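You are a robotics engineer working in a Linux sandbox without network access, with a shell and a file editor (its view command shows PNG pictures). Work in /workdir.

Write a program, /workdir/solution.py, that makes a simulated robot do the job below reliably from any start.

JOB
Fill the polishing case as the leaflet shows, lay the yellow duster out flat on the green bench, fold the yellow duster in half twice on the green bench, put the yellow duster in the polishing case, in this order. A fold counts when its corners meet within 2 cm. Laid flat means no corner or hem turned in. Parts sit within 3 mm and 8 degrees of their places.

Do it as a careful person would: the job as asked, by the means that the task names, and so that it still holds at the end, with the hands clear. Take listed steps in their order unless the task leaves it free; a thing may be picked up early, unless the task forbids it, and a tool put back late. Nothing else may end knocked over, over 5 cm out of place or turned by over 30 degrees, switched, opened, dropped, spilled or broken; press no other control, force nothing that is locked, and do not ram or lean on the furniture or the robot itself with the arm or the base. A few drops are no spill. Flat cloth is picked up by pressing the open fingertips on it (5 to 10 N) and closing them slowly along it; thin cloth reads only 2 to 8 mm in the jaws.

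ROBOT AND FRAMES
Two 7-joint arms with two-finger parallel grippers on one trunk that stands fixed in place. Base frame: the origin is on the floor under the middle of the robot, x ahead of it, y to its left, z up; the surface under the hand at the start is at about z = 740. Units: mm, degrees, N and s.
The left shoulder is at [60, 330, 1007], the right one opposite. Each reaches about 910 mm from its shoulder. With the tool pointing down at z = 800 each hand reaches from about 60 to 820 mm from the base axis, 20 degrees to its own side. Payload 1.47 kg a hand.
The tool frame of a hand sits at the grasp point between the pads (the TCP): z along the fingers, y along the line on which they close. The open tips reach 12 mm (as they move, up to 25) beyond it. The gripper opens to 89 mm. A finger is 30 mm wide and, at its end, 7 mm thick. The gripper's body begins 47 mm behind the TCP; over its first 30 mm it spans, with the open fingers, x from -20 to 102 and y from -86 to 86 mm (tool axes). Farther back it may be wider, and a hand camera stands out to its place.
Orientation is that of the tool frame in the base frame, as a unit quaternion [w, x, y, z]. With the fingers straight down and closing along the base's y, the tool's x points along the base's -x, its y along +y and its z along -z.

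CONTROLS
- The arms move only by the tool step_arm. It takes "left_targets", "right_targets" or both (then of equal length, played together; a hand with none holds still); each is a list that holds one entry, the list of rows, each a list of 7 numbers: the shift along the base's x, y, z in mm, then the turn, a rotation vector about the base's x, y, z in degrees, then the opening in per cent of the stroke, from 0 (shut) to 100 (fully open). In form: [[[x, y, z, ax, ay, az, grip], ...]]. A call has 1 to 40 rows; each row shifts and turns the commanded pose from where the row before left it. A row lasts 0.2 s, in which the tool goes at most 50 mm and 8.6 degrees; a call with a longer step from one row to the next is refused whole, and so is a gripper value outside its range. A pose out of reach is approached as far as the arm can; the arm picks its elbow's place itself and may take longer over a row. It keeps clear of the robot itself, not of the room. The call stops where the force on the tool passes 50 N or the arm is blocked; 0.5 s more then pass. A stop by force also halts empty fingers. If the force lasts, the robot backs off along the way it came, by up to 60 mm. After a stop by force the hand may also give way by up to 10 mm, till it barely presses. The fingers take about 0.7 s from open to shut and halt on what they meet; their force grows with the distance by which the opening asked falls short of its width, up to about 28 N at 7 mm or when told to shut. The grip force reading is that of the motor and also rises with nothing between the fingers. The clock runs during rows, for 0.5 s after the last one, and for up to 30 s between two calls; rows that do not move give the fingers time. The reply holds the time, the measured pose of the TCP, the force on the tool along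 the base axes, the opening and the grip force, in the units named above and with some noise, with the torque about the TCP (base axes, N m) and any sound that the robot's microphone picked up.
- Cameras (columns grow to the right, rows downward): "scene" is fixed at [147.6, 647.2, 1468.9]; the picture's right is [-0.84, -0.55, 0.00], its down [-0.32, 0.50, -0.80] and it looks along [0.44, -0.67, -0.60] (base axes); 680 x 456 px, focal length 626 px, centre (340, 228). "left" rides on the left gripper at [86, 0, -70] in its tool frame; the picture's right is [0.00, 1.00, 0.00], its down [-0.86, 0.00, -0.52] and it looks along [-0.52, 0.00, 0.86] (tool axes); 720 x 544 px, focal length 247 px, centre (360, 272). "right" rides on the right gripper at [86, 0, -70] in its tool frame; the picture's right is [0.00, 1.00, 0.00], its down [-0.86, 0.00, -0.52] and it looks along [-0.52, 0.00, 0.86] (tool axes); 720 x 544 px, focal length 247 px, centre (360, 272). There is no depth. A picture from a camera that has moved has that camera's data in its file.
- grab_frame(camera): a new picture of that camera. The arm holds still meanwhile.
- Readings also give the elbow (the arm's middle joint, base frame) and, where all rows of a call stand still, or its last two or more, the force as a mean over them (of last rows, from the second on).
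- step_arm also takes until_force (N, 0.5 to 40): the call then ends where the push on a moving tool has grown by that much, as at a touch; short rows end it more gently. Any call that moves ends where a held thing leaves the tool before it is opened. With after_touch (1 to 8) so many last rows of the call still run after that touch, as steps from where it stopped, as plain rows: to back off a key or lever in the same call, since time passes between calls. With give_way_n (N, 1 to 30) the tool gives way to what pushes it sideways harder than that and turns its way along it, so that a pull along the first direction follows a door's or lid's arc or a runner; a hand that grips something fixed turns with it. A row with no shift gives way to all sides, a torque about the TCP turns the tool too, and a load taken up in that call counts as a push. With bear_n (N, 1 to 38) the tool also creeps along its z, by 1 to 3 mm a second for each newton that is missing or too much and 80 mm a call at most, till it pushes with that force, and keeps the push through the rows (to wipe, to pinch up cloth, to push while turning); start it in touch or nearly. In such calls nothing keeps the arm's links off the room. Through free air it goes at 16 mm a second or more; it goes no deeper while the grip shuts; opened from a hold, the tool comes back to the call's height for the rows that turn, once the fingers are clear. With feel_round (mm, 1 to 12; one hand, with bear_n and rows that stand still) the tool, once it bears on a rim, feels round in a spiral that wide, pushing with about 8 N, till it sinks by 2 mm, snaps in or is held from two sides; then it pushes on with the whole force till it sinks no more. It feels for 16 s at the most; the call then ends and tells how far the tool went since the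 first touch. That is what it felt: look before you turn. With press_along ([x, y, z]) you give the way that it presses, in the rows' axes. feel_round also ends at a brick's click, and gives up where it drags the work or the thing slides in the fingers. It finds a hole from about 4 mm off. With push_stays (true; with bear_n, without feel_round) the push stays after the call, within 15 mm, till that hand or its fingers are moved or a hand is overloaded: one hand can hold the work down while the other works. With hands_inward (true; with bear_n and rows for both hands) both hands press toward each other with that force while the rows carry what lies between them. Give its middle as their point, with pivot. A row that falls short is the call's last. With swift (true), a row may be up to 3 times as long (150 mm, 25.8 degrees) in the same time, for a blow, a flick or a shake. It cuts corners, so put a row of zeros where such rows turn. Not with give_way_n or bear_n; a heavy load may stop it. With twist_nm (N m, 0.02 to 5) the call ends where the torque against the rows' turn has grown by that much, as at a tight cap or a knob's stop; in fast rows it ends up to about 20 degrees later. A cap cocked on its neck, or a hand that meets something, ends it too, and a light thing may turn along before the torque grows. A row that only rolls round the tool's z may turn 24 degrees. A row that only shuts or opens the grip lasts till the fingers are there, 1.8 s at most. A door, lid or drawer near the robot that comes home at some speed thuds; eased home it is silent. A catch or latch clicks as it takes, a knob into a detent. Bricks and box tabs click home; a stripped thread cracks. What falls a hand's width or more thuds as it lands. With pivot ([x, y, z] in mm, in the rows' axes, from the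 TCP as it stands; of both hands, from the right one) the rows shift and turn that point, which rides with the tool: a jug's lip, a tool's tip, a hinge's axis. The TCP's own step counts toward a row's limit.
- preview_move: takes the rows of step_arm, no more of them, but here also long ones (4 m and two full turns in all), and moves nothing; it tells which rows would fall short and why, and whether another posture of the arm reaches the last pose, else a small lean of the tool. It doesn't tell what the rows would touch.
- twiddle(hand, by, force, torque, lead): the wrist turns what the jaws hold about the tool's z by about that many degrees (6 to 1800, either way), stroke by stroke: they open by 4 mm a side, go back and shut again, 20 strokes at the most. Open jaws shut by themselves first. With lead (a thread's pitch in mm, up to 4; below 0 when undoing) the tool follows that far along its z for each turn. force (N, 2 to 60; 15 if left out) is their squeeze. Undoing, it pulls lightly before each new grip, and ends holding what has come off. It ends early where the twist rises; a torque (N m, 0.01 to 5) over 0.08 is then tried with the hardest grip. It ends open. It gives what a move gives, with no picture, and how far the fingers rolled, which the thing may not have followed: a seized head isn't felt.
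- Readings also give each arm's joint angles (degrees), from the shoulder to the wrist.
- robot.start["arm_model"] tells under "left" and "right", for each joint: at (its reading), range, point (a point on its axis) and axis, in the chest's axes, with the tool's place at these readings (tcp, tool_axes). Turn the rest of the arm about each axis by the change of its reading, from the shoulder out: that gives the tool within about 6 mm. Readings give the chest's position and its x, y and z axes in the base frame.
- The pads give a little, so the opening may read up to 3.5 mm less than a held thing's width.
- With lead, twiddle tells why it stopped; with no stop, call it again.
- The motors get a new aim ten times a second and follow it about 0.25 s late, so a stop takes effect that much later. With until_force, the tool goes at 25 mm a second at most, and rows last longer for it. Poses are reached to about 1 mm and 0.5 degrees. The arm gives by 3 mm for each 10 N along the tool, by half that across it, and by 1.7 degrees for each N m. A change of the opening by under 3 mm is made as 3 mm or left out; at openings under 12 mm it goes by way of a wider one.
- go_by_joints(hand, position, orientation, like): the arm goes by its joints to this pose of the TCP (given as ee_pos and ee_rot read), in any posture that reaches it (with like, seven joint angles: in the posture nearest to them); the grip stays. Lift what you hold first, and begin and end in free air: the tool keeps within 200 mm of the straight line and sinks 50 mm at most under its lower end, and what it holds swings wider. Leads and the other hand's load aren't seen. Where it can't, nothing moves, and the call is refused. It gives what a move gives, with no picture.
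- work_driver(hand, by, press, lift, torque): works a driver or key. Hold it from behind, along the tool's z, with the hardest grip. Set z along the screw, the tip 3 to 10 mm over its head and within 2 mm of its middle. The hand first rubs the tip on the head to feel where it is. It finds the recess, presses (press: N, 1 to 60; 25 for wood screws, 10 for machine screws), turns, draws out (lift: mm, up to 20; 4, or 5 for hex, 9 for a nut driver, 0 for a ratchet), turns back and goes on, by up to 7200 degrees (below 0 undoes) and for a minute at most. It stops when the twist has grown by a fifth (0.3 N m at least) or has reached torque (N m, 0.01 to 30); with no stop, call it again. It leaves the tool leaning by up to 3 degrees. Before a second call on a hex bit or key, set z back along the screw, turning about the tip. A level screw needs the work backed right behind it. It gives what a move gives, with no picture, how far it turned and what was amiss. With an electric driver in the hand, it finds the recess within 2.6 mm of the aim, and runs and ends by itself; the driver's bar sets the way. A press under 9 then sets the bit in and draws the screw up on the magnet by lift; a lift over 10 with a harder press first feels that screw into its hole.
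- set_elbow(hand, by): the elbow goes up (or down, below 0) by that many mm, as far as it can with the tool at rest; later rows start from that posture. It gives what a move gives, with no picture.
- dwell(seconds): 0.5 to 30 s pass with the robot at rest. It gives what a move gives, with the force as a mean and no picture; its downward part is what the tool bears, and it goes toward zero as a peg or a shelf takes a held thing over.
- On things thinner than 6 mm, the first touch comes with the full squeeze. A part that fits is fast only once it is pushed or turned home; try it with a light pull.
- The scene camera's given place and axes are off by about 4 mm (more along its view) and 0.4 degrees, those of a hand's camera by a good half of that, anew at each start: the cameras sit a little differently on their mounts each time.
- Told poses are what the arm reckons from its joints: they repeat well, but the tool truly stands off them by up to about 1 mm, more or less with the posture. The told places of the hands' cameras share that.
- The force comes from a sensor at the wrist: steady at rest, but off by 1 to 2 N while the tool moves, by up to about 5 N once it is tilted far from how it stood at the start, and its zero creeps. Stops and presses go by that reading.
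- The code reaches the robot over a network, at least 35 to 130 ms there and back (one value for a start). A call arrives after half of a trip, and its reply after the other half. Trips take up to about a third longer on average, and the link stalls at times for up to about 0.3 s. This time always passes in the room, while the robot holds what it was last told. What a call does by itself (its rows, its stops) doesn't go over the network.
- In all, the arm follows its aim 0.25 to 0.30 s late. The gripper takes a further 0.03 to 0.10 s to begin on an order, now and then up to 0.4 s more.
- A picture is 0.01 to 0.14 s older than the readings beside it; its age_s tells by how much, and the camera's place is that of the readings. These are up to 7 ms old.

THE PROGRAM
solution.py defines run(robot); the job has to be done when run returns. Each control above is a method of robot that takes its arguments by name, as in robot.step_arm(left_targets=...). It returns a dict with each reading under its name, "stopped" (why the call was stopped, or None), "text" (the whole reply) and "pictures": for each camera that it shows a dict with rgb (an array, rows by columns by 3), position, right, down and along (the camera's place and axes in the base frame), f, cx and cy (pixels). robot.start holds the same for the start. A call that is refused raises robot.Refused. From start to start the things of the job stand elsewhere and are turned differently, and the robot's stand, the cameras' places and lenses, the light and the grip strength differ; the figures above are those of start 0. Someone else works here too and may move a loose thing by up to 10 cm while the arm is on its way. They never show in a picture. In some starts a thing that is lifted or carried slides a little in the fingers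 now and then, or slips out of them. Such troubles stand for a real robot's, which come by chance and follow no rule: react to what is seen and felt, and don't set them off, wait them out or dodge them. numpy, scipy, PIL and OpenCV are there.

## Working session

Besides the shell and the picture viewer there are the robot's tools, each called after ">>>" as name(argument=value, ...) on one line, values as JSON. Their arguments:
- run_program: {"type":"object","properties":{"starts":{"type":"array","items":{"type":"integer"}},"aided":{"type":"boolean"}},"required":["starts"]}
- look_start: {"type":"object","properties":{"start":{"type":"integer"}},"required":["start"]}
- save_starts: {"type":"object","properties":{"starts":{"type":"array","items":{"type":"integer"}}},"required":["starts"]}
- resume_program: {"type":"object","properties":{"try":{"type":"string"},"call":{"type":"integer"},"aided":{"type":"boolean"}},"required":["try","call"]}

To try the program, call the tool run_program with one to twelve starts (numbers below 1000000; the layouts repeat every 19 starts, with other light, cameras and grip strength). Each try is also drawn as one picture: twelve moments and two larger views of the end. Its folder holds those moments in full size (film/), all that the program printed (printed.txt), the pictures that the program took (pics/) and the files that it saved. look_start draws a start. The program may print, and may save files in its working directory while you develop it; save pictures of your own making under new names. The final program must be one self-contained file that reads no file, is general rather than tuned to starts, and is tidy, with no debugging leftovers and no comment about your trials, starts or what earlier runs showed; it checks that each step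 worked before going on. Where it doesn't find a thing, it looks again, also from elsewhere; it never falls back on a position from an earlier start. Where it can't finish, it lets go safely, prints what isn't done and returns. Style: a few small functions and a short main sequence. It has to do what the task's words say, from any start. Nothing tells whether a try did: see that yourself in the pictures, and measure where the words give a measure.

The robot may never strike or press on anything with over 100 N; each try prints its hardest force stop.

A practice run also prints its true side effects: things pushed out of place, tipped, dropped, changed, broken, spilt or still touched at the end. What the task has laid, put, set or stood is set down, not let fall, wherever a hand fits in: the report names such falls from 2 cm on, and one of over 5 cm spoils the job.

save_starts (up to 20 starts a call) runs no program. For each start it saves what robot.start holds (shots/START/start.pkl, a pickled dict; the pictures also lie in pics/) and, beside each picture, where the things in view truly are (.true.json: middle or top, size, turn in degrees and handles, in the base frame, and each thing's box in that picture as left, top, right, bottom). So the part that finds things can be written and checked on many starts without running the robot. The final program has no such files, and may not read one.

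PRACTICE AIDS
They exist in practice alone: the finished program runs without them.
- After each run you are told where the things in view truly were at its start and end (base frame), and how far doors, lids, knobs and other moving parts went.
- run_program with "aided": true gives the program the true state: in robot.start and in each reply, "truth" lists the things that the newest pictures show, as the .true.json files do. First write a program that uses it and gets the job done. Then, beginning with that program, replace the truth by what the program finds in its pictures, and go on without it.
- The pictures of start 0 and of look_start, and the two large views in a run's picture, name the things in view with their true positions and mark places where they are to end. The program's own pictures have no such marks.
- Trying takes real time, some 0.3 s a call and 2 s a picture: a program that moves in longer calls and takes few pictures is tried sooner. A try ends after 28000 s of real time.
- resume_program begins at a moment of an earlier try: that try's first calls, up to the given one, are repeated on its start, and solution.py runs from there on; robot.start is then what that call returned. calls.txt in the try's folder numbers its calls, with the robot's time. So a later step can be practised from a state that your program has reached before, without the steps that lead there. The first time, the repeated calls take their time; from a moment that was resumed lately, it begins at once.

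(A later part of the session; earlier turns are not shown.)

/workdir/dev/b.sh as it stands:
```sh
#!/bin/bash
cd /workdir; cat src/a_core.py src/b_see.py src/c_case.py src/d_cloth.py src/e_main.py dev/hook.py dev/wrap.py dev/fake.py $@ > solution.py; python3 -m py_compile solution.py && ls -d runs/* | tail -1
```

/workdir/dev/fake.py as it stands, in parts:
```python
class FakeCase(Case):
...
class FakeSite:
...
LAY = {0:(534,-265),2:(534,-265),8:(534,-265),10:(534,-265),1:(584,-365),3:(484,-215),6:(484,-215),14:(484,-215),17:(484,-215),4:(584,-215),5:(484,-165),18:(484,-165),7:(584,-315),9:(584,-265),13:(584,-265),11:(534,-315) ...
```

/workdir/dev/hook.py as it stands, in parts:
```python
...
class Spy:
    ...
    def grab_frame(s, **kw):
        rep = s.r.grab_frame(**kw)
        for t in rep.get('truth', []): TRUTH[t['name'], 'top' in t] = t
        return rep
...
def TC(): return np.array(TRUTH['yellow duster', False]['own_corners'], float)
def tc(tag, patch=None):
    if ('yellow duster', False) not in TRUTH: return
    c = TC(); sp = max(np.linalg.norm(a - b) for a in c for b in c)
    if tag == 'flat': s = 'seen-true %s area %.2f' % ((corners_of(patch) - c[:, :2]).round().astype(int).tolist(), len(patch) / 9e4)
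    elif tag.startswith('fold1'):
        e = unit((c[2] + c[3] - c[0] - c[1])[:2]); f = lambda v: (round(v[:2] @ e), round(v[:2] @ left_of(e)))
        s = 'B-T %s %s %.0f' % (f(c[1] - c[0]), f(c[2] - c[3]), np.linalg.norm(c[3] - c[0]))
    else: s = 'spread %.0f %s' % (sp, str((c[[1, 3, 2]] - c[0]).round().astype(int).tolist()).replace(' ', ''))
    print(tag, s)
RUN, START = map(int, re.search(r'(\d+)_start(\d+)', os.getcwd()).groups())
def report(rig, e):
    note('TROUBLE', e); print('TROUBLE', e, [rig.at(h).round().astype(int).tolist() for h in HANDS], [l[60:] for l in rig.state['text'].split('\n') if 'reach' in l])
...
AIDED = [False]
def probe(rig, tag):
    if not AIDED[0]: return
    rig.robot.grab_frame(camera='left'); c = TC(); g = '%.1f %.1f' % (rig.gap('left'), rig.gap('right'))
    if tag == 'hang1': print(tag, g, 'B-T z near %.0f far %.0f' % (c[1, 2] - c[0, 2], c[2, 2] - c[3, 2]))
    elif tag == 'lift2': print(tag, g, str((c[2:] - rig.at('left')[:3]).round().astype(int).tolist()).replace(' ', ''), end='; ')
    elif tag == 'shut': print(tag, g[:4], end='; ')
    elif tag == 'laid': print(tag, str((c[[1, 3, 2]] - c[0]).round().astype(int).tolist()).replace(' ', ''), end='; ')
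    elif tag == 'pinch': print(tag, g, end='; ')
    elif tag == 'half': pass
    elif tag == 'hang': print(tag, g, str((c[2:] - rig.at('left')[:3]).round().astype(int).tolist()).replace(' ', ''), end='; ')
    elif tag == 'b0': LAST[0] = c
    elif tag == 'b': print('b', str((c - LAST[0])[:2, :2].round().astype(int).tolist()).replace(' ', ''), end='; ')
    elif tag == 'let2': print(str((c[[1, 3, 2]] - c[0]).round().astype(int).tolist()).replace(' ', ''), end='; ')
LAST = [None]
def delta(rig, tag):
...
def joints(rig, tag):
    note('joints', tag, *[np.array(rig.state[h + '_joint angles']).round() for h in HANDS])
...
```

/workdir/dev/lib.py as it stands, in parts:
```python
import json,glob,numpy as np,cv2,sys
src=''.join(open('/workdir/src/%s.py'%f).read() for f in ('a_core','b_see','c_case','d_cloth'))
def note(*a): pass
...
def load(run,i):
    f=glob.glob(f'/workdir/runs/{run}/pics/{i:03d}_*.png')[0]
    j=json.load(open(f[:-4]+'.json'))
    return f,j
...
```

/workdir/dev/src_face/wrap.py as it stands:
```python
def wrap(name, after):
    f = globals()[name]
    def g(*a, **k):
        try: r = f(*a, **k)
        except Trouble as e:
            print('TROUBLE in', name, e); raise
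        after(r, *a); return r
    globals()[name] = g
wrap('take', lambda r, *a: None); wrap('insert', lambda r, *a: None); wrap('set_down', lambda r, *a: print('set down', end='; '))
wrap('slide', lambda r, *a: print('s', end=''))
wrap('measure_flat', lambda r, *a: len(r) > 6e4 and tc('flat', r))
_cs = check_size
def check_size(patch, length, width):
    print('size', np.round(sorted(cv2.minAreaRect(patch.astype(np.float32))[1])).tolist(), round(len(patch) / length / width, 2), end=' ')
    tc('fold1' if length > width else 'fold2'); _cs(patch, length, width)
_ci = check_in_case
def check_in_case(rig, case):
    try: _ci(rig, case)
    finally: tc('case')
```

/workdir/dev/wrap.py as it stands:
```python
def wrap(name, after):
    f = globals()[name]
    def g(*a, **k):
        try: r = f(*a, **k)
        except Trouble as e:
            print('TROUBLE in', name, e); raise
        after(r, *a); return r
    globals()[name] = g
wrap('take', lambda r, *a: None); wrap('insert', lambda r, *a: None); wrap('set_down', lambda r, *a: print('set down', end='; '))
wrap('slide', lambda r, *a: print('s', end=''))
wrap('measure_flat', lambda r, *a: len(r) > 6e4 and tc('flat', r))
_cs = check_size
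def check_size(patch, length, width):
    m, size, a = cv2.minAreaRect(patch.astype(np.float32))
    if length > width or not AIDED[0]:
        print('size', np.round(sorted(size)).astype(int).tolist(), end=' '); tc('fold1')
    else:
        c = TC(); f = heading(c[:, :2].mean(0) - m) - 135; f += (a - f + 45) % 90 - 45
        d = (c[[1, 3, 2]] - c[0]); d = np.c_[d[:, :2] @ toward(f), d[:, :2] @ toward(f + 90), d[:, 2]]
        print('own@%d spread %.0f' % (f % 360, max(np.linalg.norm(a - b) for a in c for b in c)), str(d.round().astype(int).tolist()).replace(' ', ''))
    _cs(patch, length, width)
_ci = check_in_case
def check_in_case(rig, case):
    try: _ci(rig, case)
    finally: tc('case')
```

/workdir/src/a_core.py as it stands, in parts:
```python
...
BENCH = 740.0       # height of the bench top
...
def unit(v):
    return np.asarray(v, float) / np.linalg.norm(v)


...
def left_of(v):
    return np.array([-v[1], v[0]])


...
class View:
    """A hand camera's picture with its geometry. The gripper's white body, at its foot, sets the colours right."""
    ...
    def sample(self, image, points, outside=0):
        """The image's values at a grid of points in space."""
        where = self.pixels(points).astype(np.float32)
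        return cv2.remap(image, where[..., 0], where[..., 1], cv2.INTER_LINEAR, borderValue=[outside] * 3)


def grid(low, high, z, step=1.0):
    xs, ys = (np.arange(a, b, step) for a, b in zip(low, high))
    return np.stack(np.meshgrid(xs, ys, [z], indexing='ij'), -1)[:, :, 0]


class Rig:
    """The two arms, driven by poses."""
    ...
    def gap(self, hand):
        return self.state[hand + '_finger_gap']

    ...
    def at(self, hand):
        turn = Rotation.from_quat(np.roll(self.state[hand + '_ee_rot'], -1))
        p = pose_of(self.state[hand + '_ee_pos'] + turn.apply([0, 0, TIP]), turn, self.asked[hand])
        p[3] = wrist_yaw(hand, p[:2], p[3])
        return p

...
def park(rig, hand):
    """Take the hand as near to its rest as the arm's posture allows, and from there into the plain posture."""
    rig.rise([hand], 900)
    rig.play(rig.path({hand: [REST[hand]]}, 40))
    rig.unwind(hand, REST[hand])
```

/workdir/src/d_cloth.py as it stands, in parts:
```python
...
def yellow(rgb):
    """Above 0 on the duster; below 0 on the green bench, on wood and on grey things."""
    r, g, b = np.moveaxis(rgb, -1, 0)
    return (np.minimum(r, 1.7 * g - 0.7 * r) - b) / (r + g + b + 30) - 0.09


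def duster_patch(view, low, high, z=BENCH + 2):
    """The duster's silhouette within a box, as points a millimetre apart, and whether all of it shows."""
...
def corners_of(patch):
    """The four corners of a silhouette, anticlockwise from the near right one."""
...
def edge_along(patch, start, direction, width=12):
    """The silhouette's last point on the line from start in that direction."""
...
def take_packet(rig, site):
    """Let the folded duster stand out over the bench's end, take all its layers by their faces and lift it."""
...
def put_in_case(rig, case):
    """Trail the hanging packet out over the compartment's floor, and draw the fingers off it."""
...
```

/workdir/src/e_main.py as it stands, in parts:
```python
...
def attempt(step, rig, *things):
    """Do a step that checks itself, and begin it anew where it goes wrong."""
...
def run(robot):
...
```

>>> run_program(starts=[309,310,311,312,313,314,315,316,317,318])

```text
start 309: the program ran to its end; ended at 489 s after 288 calls; force stops 0; side effects: none; picture: runs/201_start309/film.png
truly, at the start (base frame, mm): white compound bar middle [340.0, -250.0, 783.0], turned -78.0 degrees; red compound bar middle [324.0, -108.0, 783.0], turned -90.0 degrees; blue compound bar middle [334.0, -201.0, 783.0], turned -146.0 degrees; hard buffing wheel middle [298.0, -312.0, 762.0], turned 99.0 degrees; yellow duster middle [607.0, 356.0, 753.0], its own corners [[511.0, 260.0, 741.0], [724.0, 306.0, 741.0], [690.0, 459.0, 741.0], [493.0, 420.0, 741.0]], 40% lying open; green bench top [645.0, -92.0, 740.0], turned -90.0 degrees; polishing case top [484.0, -117.0, 758.0], turned -90.0 degrees; polishing case middle [484.0, -165.0, 779.0], turned -90.0 degrees; polishing board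 middle [442.0, -165.0, 746.0], turned -90.0 degrees; polishing leaflet middle [756.0, -65.0, 873.0], turned -88.0 degrees
truly, at the end (base frame, mm): white compound bar middle [408.0, -262.0, 805.0], turned -90.0 degrees; red compound bar middle [448.0, -262.0, 805.0], turned -90.0 degrees; blue compound bar middle [488.0, -262.0, 805.0], turned -90.0 degrees; hard buffing wheel middle [546.0, -262.0, 784.0], turned 96.0 degrees; yellow duster middle [489.0, -111.0, 763.0], its own corners [[414.0, -41.0, 759.0], [426.0, -45.0, 759.0], [416.0, -46.0, 764.0], [411.0, -43.0, 764.0]], 28% lying open; polishing case top [484.0, -117.0, 758.0], turned -90.0 degrees; polishing case middle [484.0, -165.0, 779.0], turned -90.0 degrees
truly, parts that move: brown carton back bottom flap turns from 90 (shut) to 0 (open) degrees: 0 at the start, 0 to 0 on the way, 0 at the end; brown carton back wall turns from 90 (shut) to 0 (open) degrees: 178 at the start, 178 to 178 on the way, 178 at the end
felt [-0.6, -0.7, 0.2]
sssssize [158, 318] size [156, 159] size [156, 159]

start 310: the program ran to its end; ended at 549 s after 326 calls; force stops 0; side effects: none; picture: runs/201_start310/film.png
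truly, at the start (base frame, mm): white compound bar middle [315.0, -63.0, 783.0], turned -171.0 degrees; red compound bar middle [292.0, -115.0, 783.0], turned -5.0 degrees; blue compound bar middle [342.0, -275.0, 783.0], turned -145.0 degrees; hard buffing wheel middle [313.0, -385.0, 759.0], turned -111.0 degrees; yellow duster middle [638.0, 332.0, 753.0], its own corners [[510.0, 289.0, 741.0], [721.0, 237.0, 741.0], [758.0, 389.0, 741.0], [563.0, 440.0, 741.0]], 40% lying open; green bench top [645.0, -142.0, 740.0], turned -90.0 degrees; polishing case top [484.0, -167.0, 758.0], turned -90.0 degrees; polishing case middle [484.0, -215.0, 779.0], turned -90.0 degrees; polishing board middle [442.0, -215.0, 746.0], turned -90.0 degrees; polishing leaflet middle [763.0, -80.0, 873.0], turned -96.0 degrees
truly, at the end (base frame, mm): white compound bar middle [408.0, -313.0, 805.0], turned 90.0 degrees; red compound bar middle [448.0, -313.0, 805.0], turned -90.0 degrees; blue compound bar middle [488.0, -313.0, 805.0], turned -91.0 degrees; hard buffing wheel middle [546.0, -313.0, 784.0], turned 22.0 degrees; yellow duster middle [484.0, -165.0, 761.0], its own corners [[417.0, -94.0, 760.0], [424.0, -97.0, 759.0], [414.0, -94.0, 762.0], [408.0, -90.0, 761.0]], 29% lying open; polishing case top [484.0, -167.0, 758.0], turned -90.0 degrees; polishing case middle [484.0, -215.0, 779.0], turned -90.0 degrees; polishing board middle [442.0, -215.0, 746.0], turned -90.0 degrees; red tape gun middle [644.0, 629.0, 769.0], turned 10.0 degrees
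set down; TROUBLE in take the fingers did not shut on the part
TROUBLE the fingers did not shut on the part
ssssize [160, 323] size [158, 168] size [157, 169]

start 311: the program ran to its end; ended at 485 s after 290 calls; force stops 0; side effects: none; picture: runs/201_start311/film.png
truly, at the start (base frame, mm): white compound bar middle [397.0, -202.0, 783.0], turned 176.0 degrees; red compound bar middle [410.0, -279.0, 783.0], turned -64.0 degrees; blue compound bar middle [393.0, -362.0, 783.0], turned -172.0 degrees; hard buffing wheel middle [398.0, -419.0, 762.0], turned -7.0 degrees; yellow duster middle [734.0, 222.0, 753.0], its own corners [[621.0, 147.0, 741.0], [839.0, 150.0, 741.0], [836.0, 307.0, 741.0], [635.0, 307.0, 741.0]], 39% lying open; green bench top [745.0, -242.0, 740.0], turned -90.0 degrees; polishing case top [584.0, -267.0, 758.0], turned -90.0 degrees; polishing board middle [542.0, -315.0, 746.0], turned -90.0 degrees; polishing case middle [584.0, -315.0, 779.0], turned -90.0 degrees
truly, at the end (base frame, mm): white compound bar middle [509.0, -413.0, 805.0], turned 89.0 degrees; red compound bar middle [549.0, -413.0, 805.0], turned -89.0 degrees; blue compound bar middle [589.0, -413.0, 805.0], turned -90.0 degrees; hard buffing wheel middle [647.0, -414.0, 784.0], turned 5.0 degrees; yellow duster middle [590.0, -265.0, 762.0], its own corners [[509.0, -195.0, 759.0], [520.0, -197.0, 759.0], [524.0, -197.0, 763.0], [516.0, -197.0, 763.0]], 27% lying open; green bench top [745.0, -242.0, 740.0], turned -90.0 degrees; polishing case middle [585.0, -315.0, 779.0], turned -90.0 degrees; polishing board middle [542.0, -315.0, 746.0], turned -90.0 degrees
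felt [0.8, 1.0, -0.2]
ssssize [159, 320] size [160, 161] size [157, 160]

start 312: the program ran to its end; ended at 588 s after 380 calls; force stops 0; side effects: none; picture: runs/201_start312/film.png
truly, at the start (base frame, mm): white compound bar middle [330.0, -94.0, 771.0], turned -107.0 degrees; red compound bar middle [389.0, -179.0, 783.0], turned 99.0 degrees; blue compound bar middle [386.0, -483.0, 751.0], turned -168.0 degrees; hard buffing wheel middle [325.0, -301.0, 757.0], turned 22.0 degrees; yellow duster middle [606.0, 318.0, 753.0], its own corners [[489.0, 249.0, 741.0], [706.0, 240.0, 741.0], [712.0, 397.0, 741.0], [511.0, 408.0, 741.0]], 40% lying open; green bench top [695.0, -192.0, 740.0], turned -90.0 degrees; polishing case top [534.0, -217.0, 758.0], turned -90.0 degrees; polishing board middle [492.0, -265.0, 746.0], turned -90.0 degrees; polishing case middle [534.0, -265.0, 779.0], turned -90.0 degrees
truly, at the end (base frame, mm): white compound bar middle [469.0, -367.0, 805.0], turned -93.0 degrees; red compound bar middle [509.0, -369.0, 805.0], turned 87.0 degrees; blue compound bar middle [549.0, -372.0, 805.0], turned -94.0 degrees; hard buffing wheel middle [607.0, -375.0, 784.0], turned 47.0 degrees; yellow duster middle [552.0, -225.0, 761.0], its own corners [[480.0, -145.0, 759.0], [493.0, -148.0, 759.0], [488.0, -155.0, 764.0], [484.0, -154.0, 764.0]], 28% lying open; green bench top [695.0, -192.0, 740.0], turned -90.0 degrees; polishing case top [554.0, -226.0, 758.0], turned -93.0 degrees; polishing case middle [551.0, -273.0, 779.0], turned -93.0 degrees; polishing board middle [510.0, -271.0, 746.0], turned -93.0 degrees; red tape gun middle [694.0, 579.0, 769.0], turned 10.0 degrees
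set down; set down; TROUBLE in insert the right hand did not get there: stopped in row 5 (right hand): the held thing left the tool; the commanded pose is now the measured one
TROUBLE the right hand did not get there: stopped in row 5 (right hand): the held thing left the tool; the commanded pose is now the measured one
set down; sssssize [160, 321] size [158, 162] size [159, 163]

start 313: the program ran to its end; ended at 465 s after 285 calls; force stops 0; side effects: none; picture: runs/201_start313/film.png
truly, at the start (base frame, mm): white compound bar middle [448.0, -257.0, 783.0], turned -87.0 degrees; red compound bar middle [393.0, -157.0, 783.0], turned -35.0 degrees; blue compound bar middle [405.0, -292.0, 783.0], turned -54.0 degrees; hard buffing wheel middle [395.0, -387.0, 762.0], turned -78.0 degrees; yellow duster middle [701.0, 299.0, 753.0], its own corners [[593.0, 216.0, 741.0], [810.0, 234.0, 741.0], [796.0, 390.0, 741.0], [596.0, 377.0, 741.0]], 40% lying open; green bench top [745.0, -192.0, 740.0], turned -90.0 degrees; polishing case top [584.0, -217.0, 758.0], turned -90.0 degrees; polishing board middle [542.0, -265.0, 746.0], turned -90.0 degrees; polishing case middle [584.0, -265.0, 779.0], turned -90.0 degrees
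truly, at the end (base frame, mm): white compound bar middle [508.0, -363.0, 805.0], turned -90.0 degrees; red compound bar middle [548.0, -363.0, 805.0], turned -91.0 degrees; blue compound bar middle [589.0, -363.0, 805.0], turned -90.0 degrees; hard buffing wheel middle [646.0, -363.0, 784.0], turned -66.0 degrees; yellow duster middle [589.0, -214.0, 762.0], its own corners [[515.0, -136.0, 759.0], [522.0, -144.0, 759.0], [521.0, -158.0, 765.0], [514.0, -149.0, 765.0]], 27% lying open; green bench top [745.0, -192.0, 740.0], turned -90.0 degrees; polishing case top [584.0, -217.0, 758.0], turned -90.0 degrees; polishing case middle [584.0, -265.0, 779.0], turned -90.0 degrees; polishing board middle [542.0, -265.0, 746.0], turned -90.0 degrees
ssssize [159, 326] size [157, 161] size [157, 161]

start 314: the program ran to its end; ended at 442 s after 277 calls; force stops 0; side effects: none; picture: runs/201_start314/film.png
truly, at the start (base frame, mm): white compound bar middle [389.0, -192.0, 783.0], turned 29.0 degrees; red compound bar middle [354.0, -256.0, 783.0], turned 15.0 degrees; blue compound bar middle [380.0, -301.0, 783.0], turned 96.0 degrees; hard buffing wheel middle [382.0, -417.0, 762.0], turned -64.0 degrees; yellow duster middle [710.0, 309.0, 753.0], its own corners [[599.0, 230.0, 741.0], [816.0, 241.0, 741.0], [808.0, 397.0, 741.0], [607.0, 391.0, 741.0]], 39% lying open; green bench top [695.0, -192.0, 740.0], turned -90.0 degrees; polishing case top [534.0, -218.0, 758.0], turned -90.0 degrees; polishing case middle [534.0, -265.0, 779.0], turned -90.0 degrees; polishing board middle [492.0, -265.0, 746.0], turned -90.0 degrees; polishing leaflet middle [807.0, -256.0, 873.0], turned -90.0 degrees
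truly, at the end (base frame, mm): white compound bar middle [458.0, -363.0, 805.0], turned 90.0 degrees; red compound bar middle [498.0, -363.0, 805.0], turned 90.0 degrees; blue compound bar middle [538.0, -363.0, 805.0], turned 90.0 degrees; hard buffing wheel middle [596.0, -363.0, 784.0], turned -52.0 degrees; yellow duster middle [534.0, -212.0, 764.0], its own corners [[461.0, -143.0, 759.0], [461.0, -162.0, 759.0], [467.0, -150.0, 764.0], [464.0, -147.0, 762.0]], 27% lying open; green bench top [695.0, -192.0, 740.0], turned -90.0 degrees; polishing case top [534.0, -217.0, 758.0], turned -90.0 degrees; polishing case middle [534.0, -265.0, 779.0], turned -90.0 degrees; polishing board middle [492.0, -265.0, 746.0], turned -90.0 degrees; red tape gun middle [694.0, 579.0, 769.0], turned 10.0 degrees
truly, parts that move: brown carton back bottom flap turns from 90 (shut) to 0 (open) degrees: 0 at the start, 0 to 0 on the way, 0 at the end; brown carton back wall turns from 90 (shut) to 0 (open) degrees: 178 at the start, 178 to 178 on the way, 178 at the end
ssssize [160, 319] size [157, 163] size [153, 162]

start 315: the program ran to its end; ended at 545 s after 346 calls; force stops 0; side effects: none; picture: runs/201_start315/film.png
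truly, at the start (base frame, mm): white compound bar middle [357.0, -161.0, 783.0], turned 160.0 degrees; red compound bar middle [380.0, -300.0, 783.0], turned 72.0 degrees; blue compound bar middle [348.0, -207.0, 783.0], turned 34.0 degrees; hard buffing wheel middle [377.0, -453.0, 762.0], turned 164.0 degrees; yellow duster middle [657.0, 249.0, 753.0], its own corners [[525.0, 217.0, 741.0], [731.0, 146.0, 741.0], [781.0, 294.0, 741.0], [591.0, 363.0, 741.0]], 41% lying open; green bench top [695.0, -242.0, 740.0], turned -90.0 degrees; polishing case top [534.0, -267.0, 758.0], turned -90.0 degrees; polishing board middle [492.0, -315.0, 746.0], turned -90.0 degrees; polishing case middle [534.0, -315.0, 779.0], turned -90.0 degrees
truly, at the end (base frame, mm): white compound bar middle [457.0, -413.0, 805.0], turned 90.0 degrees; red compound bar middle [498.0, -413.0, 805.0], turned 90.0 degrees; blue compound bar middle [538.0, -413.0, 805.0], turned 90.0 degrees; hard buffing wheel middle [596.0, -413.0, 784.0], turned -173.0 degrees; yellow duster middle [530.0, -265.0, 763.0], its own corners [[469.0, -190.0, 759.0], [474.0, -196.0, 758.0], [458.0, -195.0, 762.0], [456.0, -186.0, 762.0]], 28% lying open; green bench top [695.0, -242.0, 740.0], turned -90.0 degrees; polishing case top [534.0, -267.0, 758.0], turned -90.0 degrees; polishing case middle [534.0, -315.0, 779.0], turned -90.0 degrees; polishing board middle [492.0, -315.0, 746.0], turned -90.0 degrees; red tape gun middle [694.0, 529.0, 769.0], turned 10.0 degrees
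truly, parts that move: brown carton right bottom flap turns from 90 (shut) to 0 (open) degrees: -0 at the start, -0 to -0 on the way, -0 at the end; brown carton back bottom flap turns from 90 (shut) to 0 (open) degrees: 0 at the start, 0 to 0 on the way, 0 at the end; brown carton back wall turns from 90 (shut) to 0 (open) degrees: 178 at the start, 178 to 178 on the way, 178 at the end
TROUBLE in insert the part does not go in
TROUBLE the part does not go in
set down; set down; ssssize [159, 317] size [148, 154] size [147, 155]

start 316: the program ran to its end; ended at 505 s after 296 calls; force stops 0; side effects: none; picture: runs/201_start316/film.png
truly, at the start (base frame, mm): white compound bar middle [398.0, -114.0, 783.0], turned 48.0 degrees; red compound bar middle [349.0, -118.0, 783.0], turned -7.0 degrees; blue compound bar middle [398.0, -323.0, 783.0], turned -142.0 degrees; hard buffing wheel middle [373.0, -260.0, 762.0], turned -90.0 degrees; yellow duster middle [651.0, 336.0, 753.0], its own corners [[532.0, 270.0, 741.0], [750.0, 256.0, 741.0], [759.0, 413.0, 741.0], [558.0, 428.0, 741.0]], 39% lying open; green bench top [695.0, -92.0, 740.0], turned -90.0 degrees; polishing case top [534.0, -117.0, 758.0], turned -90.0 degrees; polishing case middle [534.0, -165.0, 779.0], turned -90.0 degrees; polishing board middle [492.0, -165.0, 746.0], turned -90.0 degrees
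truly, at the end (base frame, mm): white compound bar middle [458.0, -263.0, 805.0], turned 90.0 degrees; red compound bar middle [498.0, -262.0, 805.0], turned 90.0 degrees; hard buffing wheel middle [596.0, -262.0, 784.0], turned -105.0 degrees; yellow duster middle [539.0, -112.0, 763.0], its own corners [[469.0, -43.0, 760.0], [478.0, -48.0, 759.0], [467.0, -40.0, 762.0], [461.0, -39.0, 761.0]], 29% lying open; green bench top [695.0, -92.0, 740.0], turned -90.0 degrees; polishing case top [534.0, -117.0, 758.0], turned -90.0 degrees; polishing case middle [534.0, -164.0, 779.0], turned -90.0 degrees
felt [-0.2, -1.1, -0.4]
set down; felt [-0.6, -0.9, -0.5]
ssssize [158, 319] size [154, 162] size [154, 162]

start 317: the program ran to its end; ended at 496 s after 311 calls; force stops 0; side effects: none; picture: runs/201_start317/film.png
truly, at the start (base frame, mm): white compound bar middle [424.0, -115.0, 783.0], turned -55.0 degrees; red compound bar middle [393.0, -183.0, 783.0], turned 14.0 degrees; blue compound bar middle [452.0, -482.0, 755.0], turned -6.0 degrees; hard buffing wheel middle [411.0, -300.0, 762.0], turned -162.0 degrees; yellow duster middle [673.0, 247.0, 753.0], its own corners [[542.0, 212.0, 741.0], [749.0, 146.0, 741.0], [796.0, 296.0, 741.0], [605.0, 359.0, 741.0]], 40% lying open; green bench top [745.0, -192.0, 740.0], turned -90.0 degrees; polishing case top [584.0, -217.0, 758.0], turned -90.0 degrees; polishing board middle [542.0, -265.0, 746.0], turned -90.0 degrees; polishing case middle [584.0, -265.0, 779.0], turned -90.0 degrees
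truly, at the end (base frame, mm): white compound bar middle [508.0, -362.0, 805.0], turned -90.0 degrees; red compound bar middle [549.0, -362.0, 805.0], turned -90.0 degrees; blue compound bar middle [589.0, -362.0, 805.0], turned -90.0 degrees; hard buffing wheel middle [646.0, -362.0, 784.0], turned -170.0 degrees; yellow duster middle [591.0, -216.0, 764.0], its own corners [[522.0, -140.0, 759.0], [528.0, -146.0, 759.0], [520.0, -152.0, 763.0], [514.0, -150.0, 763.0]], 27% lying open; green bench top [745.0, -192.0, 740.0], turned -90.0 degrees; polishing case top [584.0, -217.0, 758.0], turned -90.0 degrees; polishing case middle [584.0, -264.0, 779.0], turned -90.0 degrees; polishing board middle [542.0, -265.0, 746.0], turned -90.0 degrees
set down; set down; felt [0.0, -0.3, -1.7]
ssssize [158, 320] size [157, 160] size [158, 158]

start 318: the program ran to its end; ended at 696 s after 412 calls; force stops 0; side effects: none; picture: runs/201_start318/film.png
truly, at the start (base frame, mm): white compound bar middle [328.0, -61.0, 783.0], turned 22.0 degrees; red compound bar middle [324.0, -121.0, 783.0], turned 32.0 degrees; blue compound bar middle [297.0, -252.0, 783.0], turned 106.0 degrees; hard buffing wheel middle [292.0, -330.0, 762.0], turned -29.0 degrees; yellow duster middle [605.0, 330.0, 753.0], its own corners [[510.0, 233.0, 741.0], [723.0, 283.0, 741.0], [687.0, 434.0, 741.0], [489.0, 392.0, 741.0]], 40% lying open; green bench top [645.0, -142.0, 740.0], turned -90.0 degrees; polishing case top [484.0, -167.0, 758.0], turned -90.0 degrees; polishing case middle [484.0, -215.0, 779.0], turned -90.0 degrees; polishing board middle [442.0, -215.0, 746.0], turned -90.0 degrees; polishing leaflet middle [737.0, -229.0, 873.0], turned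 -93.0 degrees
truly, at the end (base frame, mm): white compound bar middle [400.0, -319.0, 805.0], turned -88.0 degrees; red compound bar middle [440.0, -318.0, 805.0], turned 92.0 degrees; blue compound bar middle [480.0, -317.0, 805.0], turned 92.0 degrees; hard buffing wheel middle [538.0, -314.0, 784.0], turned -35.0 degrees; yellow duster middle [466.0, -165.0, 762.0], its own corners [[402.0, -88.0, 759.0], [413.0, -93.0, 759.0], [394.0, -97.0, 765.0], [391.0, -96.0, 759.0]], 27% lying open; green bench top [645.0, -142.0, 740.0], turned -90.0 degrees; polishing case top [471.0, -171.0, 758.0], turned -88.0 degrees; polishing case middle [473.0, -219.0, 779.0], turned -88.0 degrees; polishing board middle [442.0, -215.0, 746.0], turned -90.0 degrees; red tape gun middle [644.0, 629.0, 769.0], turned 10.0 degrees
TROUBLE in insert the right hand did not get there: stopped in row 14 (right hand): the held thing left the tool; the commanded pose is now the measured one
TROUBLE the right hand did not get there: stopped in row 14 (right hand): the held thing left the tool; the commanded pose is now the measured one
touched [0.8, 0.7, 14.9, 360.2, -0.1, -0.1, 0.0]
TROUBLE in take the fingers did not shut on the part
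TROUBLE the fingers did not shut on the part
TROUBLE in take the part has slipped
TROUBLE the part has slipped
touched [0.6, 0.1, 12.8, 360.0, 0.0, -0.3, 0.0]
TROUBLE in take the part has slipped
TROUBLE the part has slipped
touched [-0.6, -0.2, 11.9, 360.3, -0.2, 0.0, 0.0]
set down; set down; felt [-0.8, -6.7, 24.2]
TROUBLE in insert the part does not go in
TROUBLE the part does not go in
set down; ssssize [161, 324] size [158, 159] size [157, 158]
```

```bash
cd /workdir; cat dev/x_2.py; cat > dev/at.py <<'E'
import sys,glob
name=sys.argv[1]
for t in sys.argv[2:]:
    d=glob.glob('/workdir/runs/%s_start%s'%tuple(t.split('_')))[0]
    J=[l.split() for l in open(d+'/joints.txt')]
    k=max(i for i,l in enumerate(J) if l[1]==name)
    C=[l.split() for l in open(d+'/calls.txt') if 'step_arm' in l]
    print(d.split('/')[-1], C[k][:3], J[k][:2])
E
python3 dev/at.py fold_first 201_313 201_314 201_315 201_318 201_316 201_310 201_311; for s in 313 314 315 318 316 310 311; do grep -E "^(near|edge|in case)" runs/201_start$s/notes.txt | tr '\n' ';'; echo; grep -E "fold_second|pinch" runs/201_start$s/joints.txt | awk '{for(i=1;i<=NF;i++) if($i ~ /^g[0-9]/) printf "%s ", $i; printf "| "}'; echo; done
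```

```text
def run(robot):
    rig = Rig(Spy(robot)); AIDED[0] = 'truth' in robot.start
    case = FakeCase(*LAY[START % 19]); site = FakeSite(case)
    try:
        attempt(fold_second, rig, site)
        check_size(find_duster(rig, site, site.strip - (70, 0), 300), 150, 150)
    except Trouble as e: report(rig, e)
201_start313 ['222', '346.5', 's'] ['346', 'fold_first']
201_start314 ['214', '322.7', 's'] ['323', 'fold_first']
201_start315 ['279', '425.3', 's'] ['425', 'fold_first']
201_start318 ['349', '583.6', 's'] ['584', 'fold_first']
201_start316 ['233', '378.9', 's'] ['379', 'fold_first']
201_start310 ['259', '420.2', 's'] ['420', 'fold_first']
201_start311 ['223', '366.0', 's'] ['366', 'fold_first']
near left 3.77 2.47;near right -10.04 2.47;edge [5.0, -407.6] 94.03;edge [1.0, -1.5] 90.92;in case [-70.0, -80.0] [86.0, 83.0];
g48.5 g48.0 | g48.8 g48.5 | g2.5 g2.5 | g56.0 g56.0 | g56.0 g56.0 | g56.8 g57.2 | g6.5 g3.2 | g3.5 g2.8 | g3.5 g2.8 | g3.5 g2.8 | g39.5 g39.5 | g0.0 g0.0 | g0.0 g0.0 | g0.0 g0.0 | g0.0 g0.0 | 
near left 0.38 -3.36;near right -4.69 -3.36;edge [35.0, -397.5] 89.44;edge [4.0, -1.9] 90.00;in case [-77.0, -75.0] [79.0, 86.0];
g48.8 g48.0 | g48.4 g48.8 | g2.8 g3.2 | g56.4 g55.6 | g56.4 g55.6 | g57.6 g56.8 | g7.6 g2.8 | g6.8 g1.6 | g6.4 g1.6 | g6.4 g1.6 | g40.4 g39.6 | g0.0 g0.0 | g0.0 g0.0 | g0.0 g0.0 | g0.0 g0.0 | 
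near left -11.28 1.18;near right -16.74 1.18;edge [34.5, -356.2] 89.37;edge [7.5, -1.9] 88.36;in case [-97.0, -82.0] [76.0, 82.0];
g48.4 g48.4 | g48.8 g48.8 | g2.3 g3.2 | g55.6 g56.3 | g55.6 g56.3 | g56.3 g57.2 | g6.5 g2.9 | g4.9 g2.9 | g4.9 g2.3 | g4.9 g2.3 | g39.6 g39.6 | g0.0 g0.0 | g0.0 g0.0 | g0.0 g0.0 | g0.0 g0.0 | 
near left -9.64 3.99;near right -12.29 3.99;edge [53.0, -413.0] 101.57;edge [7.8, -1.4] 87.28;in case [-81.0, -74.0] [74.0, 85.0];
g48.3 g48.3 | g48.8 g48.8 | g1.9 g1.9 | g56.3 g56.0 | g56.3 g56.0 | g57.6 g57.3 | g6.7 g12.0 | g4.8 g12.0 | g4.8 g12.0 | g4.8 g12.0 | g40.0 g40.0 | g0.0 g0.0 | g0.0 g0.0 | g0.0 g0.0 | g0.0 g0.0 | 
near left -6.79 -2.26;near right -16.92 -2.26;edge [41.2, -410.2] 84.50;edge [1.0, -2.0] 90.00;in case [-75.0, -74.0] [83.0, 84.0];
g48.6 g48.6 | g48.3 g48.3 | g1.9 g2.3 | g55.5 g56.2 | g55.5 g56.2 | g56.6 g57.4 | g6.1 g11.8 | g4.9 g11.8 | g4.9 g11.8 | g4.9 g11.8 | g39.5 g39.5 | g0.0 g0.0 | g0.0 g0.0 | g0.0 g0.0 | g0.0 g0.0 | 
near left -7.67 -0.12;near right -9.18 -0.12;edge [52.9, -407.3] 93.50;edge [7.7, -0.6] 86.31;in case [-86.0, -77.0] [78.0, 81.0];
g47.9 g47.5 | g48.6 g48.3 | g2.3 g1.9 | g55.9 g55.9 | g55.9 g55.9 | g56.6 g57.4 | g6.5 g3.4 | g5.3 g1.5 | g4.9 g1.5 | g4.9 g1.5 | g39.9 g39.5 | g0.0 g0.0 | g0.0 g0.0 | g0.0 g0.0 | g0.0 g0.0 | 
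near left -3.12 3.61;near right -17.96 3.61;edge [15.4, -357.4] 91.12;edge [1.5, -1.1] 90.38;in case [-75.0, -76.0] [84.0, 83.0];
g48.3 g48.3 | g48.8 g48.8 | g2.1 g2.3 | g55.7 g56.4 | g55.7 g56.4 | g56.8 g57.3 | g5.5 g4.8 | g4.8 g4.8 | g4.8 g4.8 | g4.8 g4.8 | g40.0 g39.6 | g0.0 g0.0 | g0.0 g0.0 | g0.0 g0.0 | g0.0 g0.0 | 
```

```bash
cd /workdir; python3 - <<'E'
s=open('dev/hook.py').read()
a=s.index("def probe"); b=s.index("LAST = [None]")
s=s[:a]+'''def rel(c): return ' '.join('%d,%d' % tuple(v[:2].round()) + ('^%d' % v[2] if abs(v[2]) > 8 else '') for v in c[[0, 2, 3]] - c[1])
def probe(rig, tag):
    if not AIDED[0] or tag in ('pinch', 'b0'): return
    rig.robot.grab_frame(camera='left'); c = TC(); g = '%.0f/%.0f' % (rig.gap('left'), rig.gap('right'))
    if tag in ('lift2', 'b'): print(tag, g, ' '.join('%d,%d,%d' % tuple(v) for v in (c[2:] - rig.at('left')[:3]).round()), end='; ')
    elif tag == 'shut': print(tag, g[:1], rel(c), end='; ')
    else: print(tag, rel(c), end='; ')
'''+s[b:]
s=s.replace('''    else: s = 'spread %.0f %s' % (sp, str((c[[1, 3, 2]] - c[0]).round().astype(int).tolist()).replace(' ', ''))
    print(tag, s)''','''    else: s = '[%.0f] %s' % (sp, rel(c))
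    print(tag, s, end='; ')''').replace("    if tag == 'flat': s =","    if tag == 'flat': return\n    if tag == 'flat': s =")
open('dev/hook.py','w').write(s)
s=open('dev/wrap.py').read()
old=s[s.index("def check_size"):s.index("_ci = ")]
s=s.replace(old,'''def check_size(patch, length, width):
    tc('F1' if length > width else 'F2'); _cs(patch, length, width)
''')
open('dev/wrap.py','w').write(s)
open('dev/x_5.py','w').write('''def run(robot):
    rig = Rig(Spy(robot)); AIDED[0] = 'truth' in robot.start
    case = FakeCase(*LAY[START % 19]); site = FakeSite(case)
    try:
        attempt(fold_second, rig, site)
        park(rig, 'right')
        take_packet(rig, site)
        put_in_case(rig, case)
        check_in_case(rig, case)
    except (Trouble, robot.Refused) as e: report(rig, e)
''')
E
dev/b.sh dev/x_5.py
```

```text
runs/201_start318
```

>>> resume_program(try="201_start313", call=222, aided=true)

```text
start 313: the program ran to its end; ended at 461 s after 61 calls; force stops 0; side effects: none; picture: runs/202_start313/film.png
truly, at the start (base frame, mm): white compound bar middle [448.0, -257.0, 783.0], turned -87.0 degrees; red compound bar middle [393.0, -157.0, 783.0], turned -35.0 degrees; blue compound bar middle [405.0, -292.0, 783.0], turned -54.0 degrees; hard buffing wheel middle [395.0, -387.0, 762.0], turned -78.0 degrees; yellow duster middle [701.0, 299.0, 753.0], its own corners [[593.0, 216.0, 741.0], [810.0, 234.0, 741.0], [796.0, 390.0, 741.0], [596.0, 377.0, 741.0]], 40% lying open; green bench top [745.0, -192.0, 740.0], turned -90.0 degrees; polishing case top [584.0, -217.0, 758.0], turned -90.0 degrees; polishing board middle [542.0, -265.0, 746.0], turned -90.0 degrees; polishing case middle [584.0, -265.0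, 779.0], turned -90.0 degrees
truly, at the end (base frame, mm): white compound bar middle [508.0, -363.0, 805.0], turned -90.0 degrees; red compound bar middle [548.0, -363.0, 805.0], turned -91.0 degrees; blue compound bar middle [589.0, -363.0, 805.0], turned -90.0 degrees; hard buffing wheel middle [646.0, -363.0, 784.0], turned -66.0 degrees; yellow duster middle [587.0, -214.0, 763.0], its own corners [[514.0, -138.0, 759.0], [523.0, -145.0, 759.0], [518.0, -153.0, 769.0], [514.0, -146.0, 763.0]], 27% lying open; green bench top [745.0, -192.0, 740.0], turned -90.0 degrees; polishing case top [584.0, -217.0, 758.0], turned -90.0 degrees; polishing case middle [584.0, -265.0, 779.0], turned -90.0 degrees; polishing board middle [542.0, -265.0, 746.0], turned -90.0 degrees; polishing leaflet middle [885.0, -139.0, 873.0], turned -107.0 degrees
F1 [311] -9,7 301,30 293,38; lift2 7/14 -1,13,-4 3,21,14; b 7/14 0,12,-4 -2,20,14; let2 -10,6 2,-7^21 -5,2^14; F2 [14] -9,11 -6,1 -8,8; F2 [14] -9,11 -6,4 -8,9; shut 4 -9,12 -6,3^10 -8,10; laid -9,7^10 -6,-12^14 -9,-1^14; case [18] -9,7 -5,-8^10 -9,-1;
```

>>> resume_program(try="201_start315", call=279, aided=true)

```text
start 315: the program ran to its end; ended at 506 s after 59 calls; force stops 0; side effects: none; picture: runs/203_start315/film.png
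truly, at the start (base frame, mm): white compound bar middle [357.0, -161.0, 783.0], turned 160.0 degrees; red compound bar middle [380.0, -300.0, 783.0], turned 72.0 degrees; blue compound bar middle [348.0, -207.0, 783.0], turned 34.0 degrees; hard buffing wheel middle [377.0, -453.0, 762.0], turned 164.0 degrees; yellow duster middle [657.0, 249.0, 753.0], its own corners [[525.0, 217.0, 741.0], [731.0, 146.0, 741.0], [781.0, 294.0, 741.0], [591.0, 363.0, 741.0]], 41% lying open; green bench top [695.0, -242.0, 740.0], turned -90.0 degrees; polishing case top [534.0, -267.0, 758.0], turned -90.0 degrees; polishing board middle [492.0, -315.0, 746.0], turned -90.0 degrees; polishing case middle [534.0, -315.0, 779.0], turned -90.0 degrees
truly, at the end (base frame, mm): white compound bar middle [457.0, -413.0, 805.0], turned 90.0 degrees; red compound bar middle [498.0, -413.0, 805.0], turned 90.0 degrees; blue compound bar middle [538.0, -413.0, 805.0], turned 90.0 degrees; hard buffing wheel middle [596.0, -413.0, 784.0], turned -173.0 degrees; yellow duster middle [445.0, 20.0, 747.0], its own corners [[348.0, 88.0, 742.0], [355.0, 80.0, 741.0], [462.0, 88.0, 745.0], [463.0, 87.0, 746.0]], 25% lying open; green bench top [695.0, -242.0, 740.0], turned -90.0 degrees; polishing case top [534.0, -267.0, 758.0], turned -90.0 degrees; polishing case middle [534.0, -315.0, 779.0], turned -90.0 degrees; polishing board middle [492.0, -315.0, 746.0], turned -90.0 degrees
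F1 [307] -6,7 300,32 294,35; lift2 5/12 -2,29,-3 -1,32,5; TROUBLE the duster has lost its shape
F1 [115] -7,8 107,8 108,7; TROUBLE the duster measures 163 by 150 mm
F1 [115] -7,8 107,8 108,7; TROUBLE the duster measures 163 by 150 mm
F1 [115] -7,8 107,8 108,7; TROUBLE the duster measures 163 by 150 mm
TROUBLE the duster measures 163 by 150 mm [[505, 30, 946, 270, 0, 0, 89], [360, -520, 1000, 90, 0, 0, 89]] []
```

>>> resume_program(try="201_start314", call=214, aided=true)

```text
start 314: the program ran to its end; ended at 401 s after 59 calls; force stops 0; side effects: none; picture: runs/204_start314/film.png
truly, at the start (base frame, mm): white compound bar middle [389.0, -192.0, 783.0], turned 29.0 degrees; red compound bar middle [354.0, -256.0, 783.0], turned 15.0 degrees; blue compound bar middle [380.0, -301.0, 783.0], turned 96.0 degrees; hard buffing wheel middle [382.0, -417.0, 762.0], turned -64.0 degrees; yellow duster middle [710.0, 309.0, 753.0], its own corners [[599.0, 230.0, 741.0], [816.0, 241.0, 741.0], [808.0, 397.0, 741.0], [607.0, 391.0, 741.0]], 39% lying open; green bench top [695.0, -192.0, 740.0], turned -90.0 degrees; polishing case top [534.0, -218.0, 758.0], turned -90.0 degrees; polishing case middle [534.0, -265.0, 779.0], turned -90.0 degrees; polishing board middle [492.0, -265.0, 746.0], turned -90.0 degrees; polishing leaflet middle [807.0, -256.0, 873.0], turned -90.0 degrees
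truly, at the end (base frame, mm): white compound bar middle [458.0, -363.0, 805.0], turned 90.0 degrees; red compound bar middle [498.0, -363.0, 805.0], turned 90.0 degrees; blue compound bar middle [538.0, -363.0, 805.0], turned 90.0 degrees; hard buffing wheel middle [596.0, -363.0, 784.0], turned -52.0 degrees; yellow duster middle [437.0, 20.0, 746.0], its own corners [[350.0, 92.0, 742.0], [357.0, 82.0, 741.0], [412.0, 77.0, 745.0], [401.0, 80.0, 750.0]], 25% lying open; green bench top [695.0, -192.0, 740.0], turned -90.0 degrees; polishing case top [534.0, -217.0, 758.0], turned -90.0 degrees; polishing board middle [492.0, -265.0, 746.0], turned -90.0 degrees; polishing case middle [534.0, -265.0, 779.0], turned -90.0 degrees; polishing leaflet middle [807.0, -256.0, 873.0], turned -90.0 degrees
F1 [309] -7,9 301,36 295,37; lift2 6/3 0,26,-2 1,28,3; TROUBLE the duster has lost its shape
F1 [64] -7,10 55,-5 44,-2^9; TROUBLE the duster measures 169 by 142 mm
F1 [64] -7,10 55,-5 44,-2^9; TROUBLE the duster measures 169 by 141 mm
F1 [64] -7,10 55,-5 44,-2^9; TROUBLE the duster measures 168 by 142 mm
TROUBLE the duster measures 168 by 142 mm [[505, 30, 946, 270, 0, 0, 89], [360, -520, 999, 90, 0, 0, 89]] []
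```

```bash
cd /workdir; cat dev/lp.py; ls runs/203_start315/pics | grep png | head -20; ls runs/204_start314/pics | grep png | head; cat runs/203_start315/notes.txt runs/204_start314/notes.txt | head -20
```

```text
# last N pictures of a run: lp.py run N cols scale [crop]
import cv2,glob,numpy as np,sys
d=sys.argv[1].replace('_','_start'); fs=[f for f in sorted(glob.glob(f'runs/{d}/pics/*.png')) if '/000_' not in f]
sel=eval(sys.argv[2]); fs=fs[-sel:] if isinstance(sel,int) else [fs[i] for i in sel]
cols=int(sys.argv[3]); sc=float(sys.argv[4]); crop=eval(sys.argv[5]) if len(sys.argv)>5 else (0,456,20,700)
ims=[]
for f in fs:
    im=cv2.imread(f); im=cv2.copyMakeBorder(im,0,544-im.shape[0],0,720-im.shape[1],0)
    im=np.ascontiguousarray(im[crop[0]:crop[1],crop[2]:crop[3]]); im=cv2.resize(im,None,fx=sc,fy=sc,interpolation=cv2.INTER_AREA if sc<1 else cv2.INTER_CUBIC)
    cv2.putText(im,f.split('/')[-1][:5],(5,14),0,0.5,(0,0,255),1); ims.append(im)
while len(ims)%cols: ims.append(ims[0]*0)
cv2.imwrite('dev/a.png',np.vstack([np.hstack(ims[i:i+cols]) for i in range(0,len(ims),cols)]))
324_left.png
333_left.png
335_left.png
338_left.png
340_right.png
356_left.png
370_left.png
383_left.png
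254_left.png
262_left.png
264_left.png
268_left.png
270_right.png
286_left.png
300_left.png
313_left.png
near left -6.39 -3.57
TROUBLE the duster has lost its shape
TROUBLE the duster measures 163 by 150 mm
TROUBLE the duster measures 163 by 150 mm
TROUBLE the duster measures 163 by 150 mm
near left -11.75 -8.90
TROUBLE the duster has lost its shape
TROUBLE the duster measures 169 by 142 mm
TROUBLE the duster measures 169 by 141 mm
TROUBLE the duster measures 168 by 142 mm
```

```bash
cd /workdir; python3 - <<'E'
import cv2,numpy as np
fs=['runs/203_start315/pics/338_left.png','runs/203_start315/pics/340_right.png','runs/204_start314/pics/268_left.png','runs/204_start314/pics/270_right.png']
ims=[cv2.imread(f)[:440] for f in fs]
cv2.imwrite('dev/a.png',np.vstack([np.hstack(ims[:2]),np.hstack(ims[2:])]))
E
```

```text
(no output)
```

View /workdir/dev/a.png

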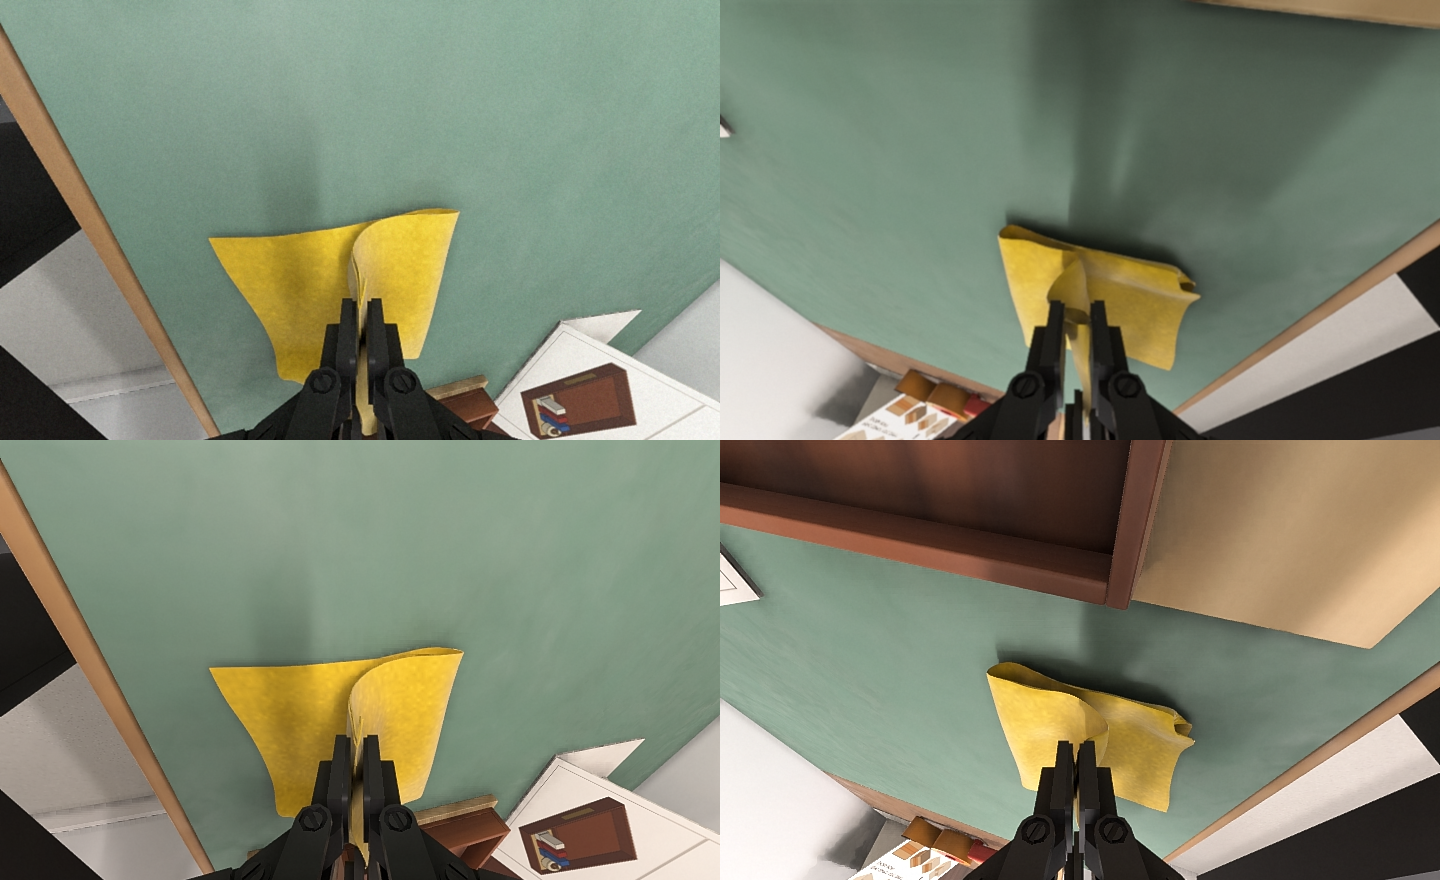

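```bash
cd /workdir; cat > dev/e32.py <<'E'
import json,numpy as np,cv2
src=''.join(open('src/%s.py'%n).read() for n in ('a_core','b_see','c_case','d_cloth'))
exec(src)
def V(f):
    j=json.load(open(f.replace('.png','.json'))); j['rgb']=cv2.imread(f)[...,::-1]
    if 'f' not in j: print(j.keys())
    return View(j)
out=[]
for a,b in (('203_start315/pics/324_left','203_start315/pics/340_right'),('204_start314/pics/254_left','204_start314/pics/270_right')):
    v=V('runs/'+a+'.png'); patch,_=duster_patch(v,(250,-200),(750,300)); corners=corners_of(patch)
    way = unit(corners[3] - corners[2]); across = left_of(way)
    width = (edge_along(patch, corners[2] + way * 30, across) - corners[2]) @ across
    near=edge_along(patch, corners[3] + across * (width-22), way); print(corners,width,near)
    w=V('runs/'+b+'.png'); pts=grid(near-70,near+70,BENCH+2)
    score = w.sample(yellow(cv2.GaussianBlur(w.rgb, (0, 0), 0.7)), pts, outside=-1)
    print((score>0).sum(),(score>0.06).sum())
    out+=[v.sample(v.rgb,pts),w.sample(w.rgb,pts),np.dstack([(score>0)*128+(score>0.06)*127]*3)]
cv2.imwrite('dev/a.png',cv2.resize(np.hstack(out).clip(0,255).astype(np.uint8)[...,::-1],None,fx=1.6,fy=1.6))
E
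python3 dev/e32.py
```

```text
[[388. -68.]
 [674. -41.]
 [650. 105.]
 [346.  80.]] 148.9347333873806 [363.24221122 -45.94528847]
3803 2903
[[385. -65.]
 [672. -39.]
 [648. 109.]
 [341.  82.]] 150.5394441310898 [362.36555944 -45.15654622]
3803 2437
```

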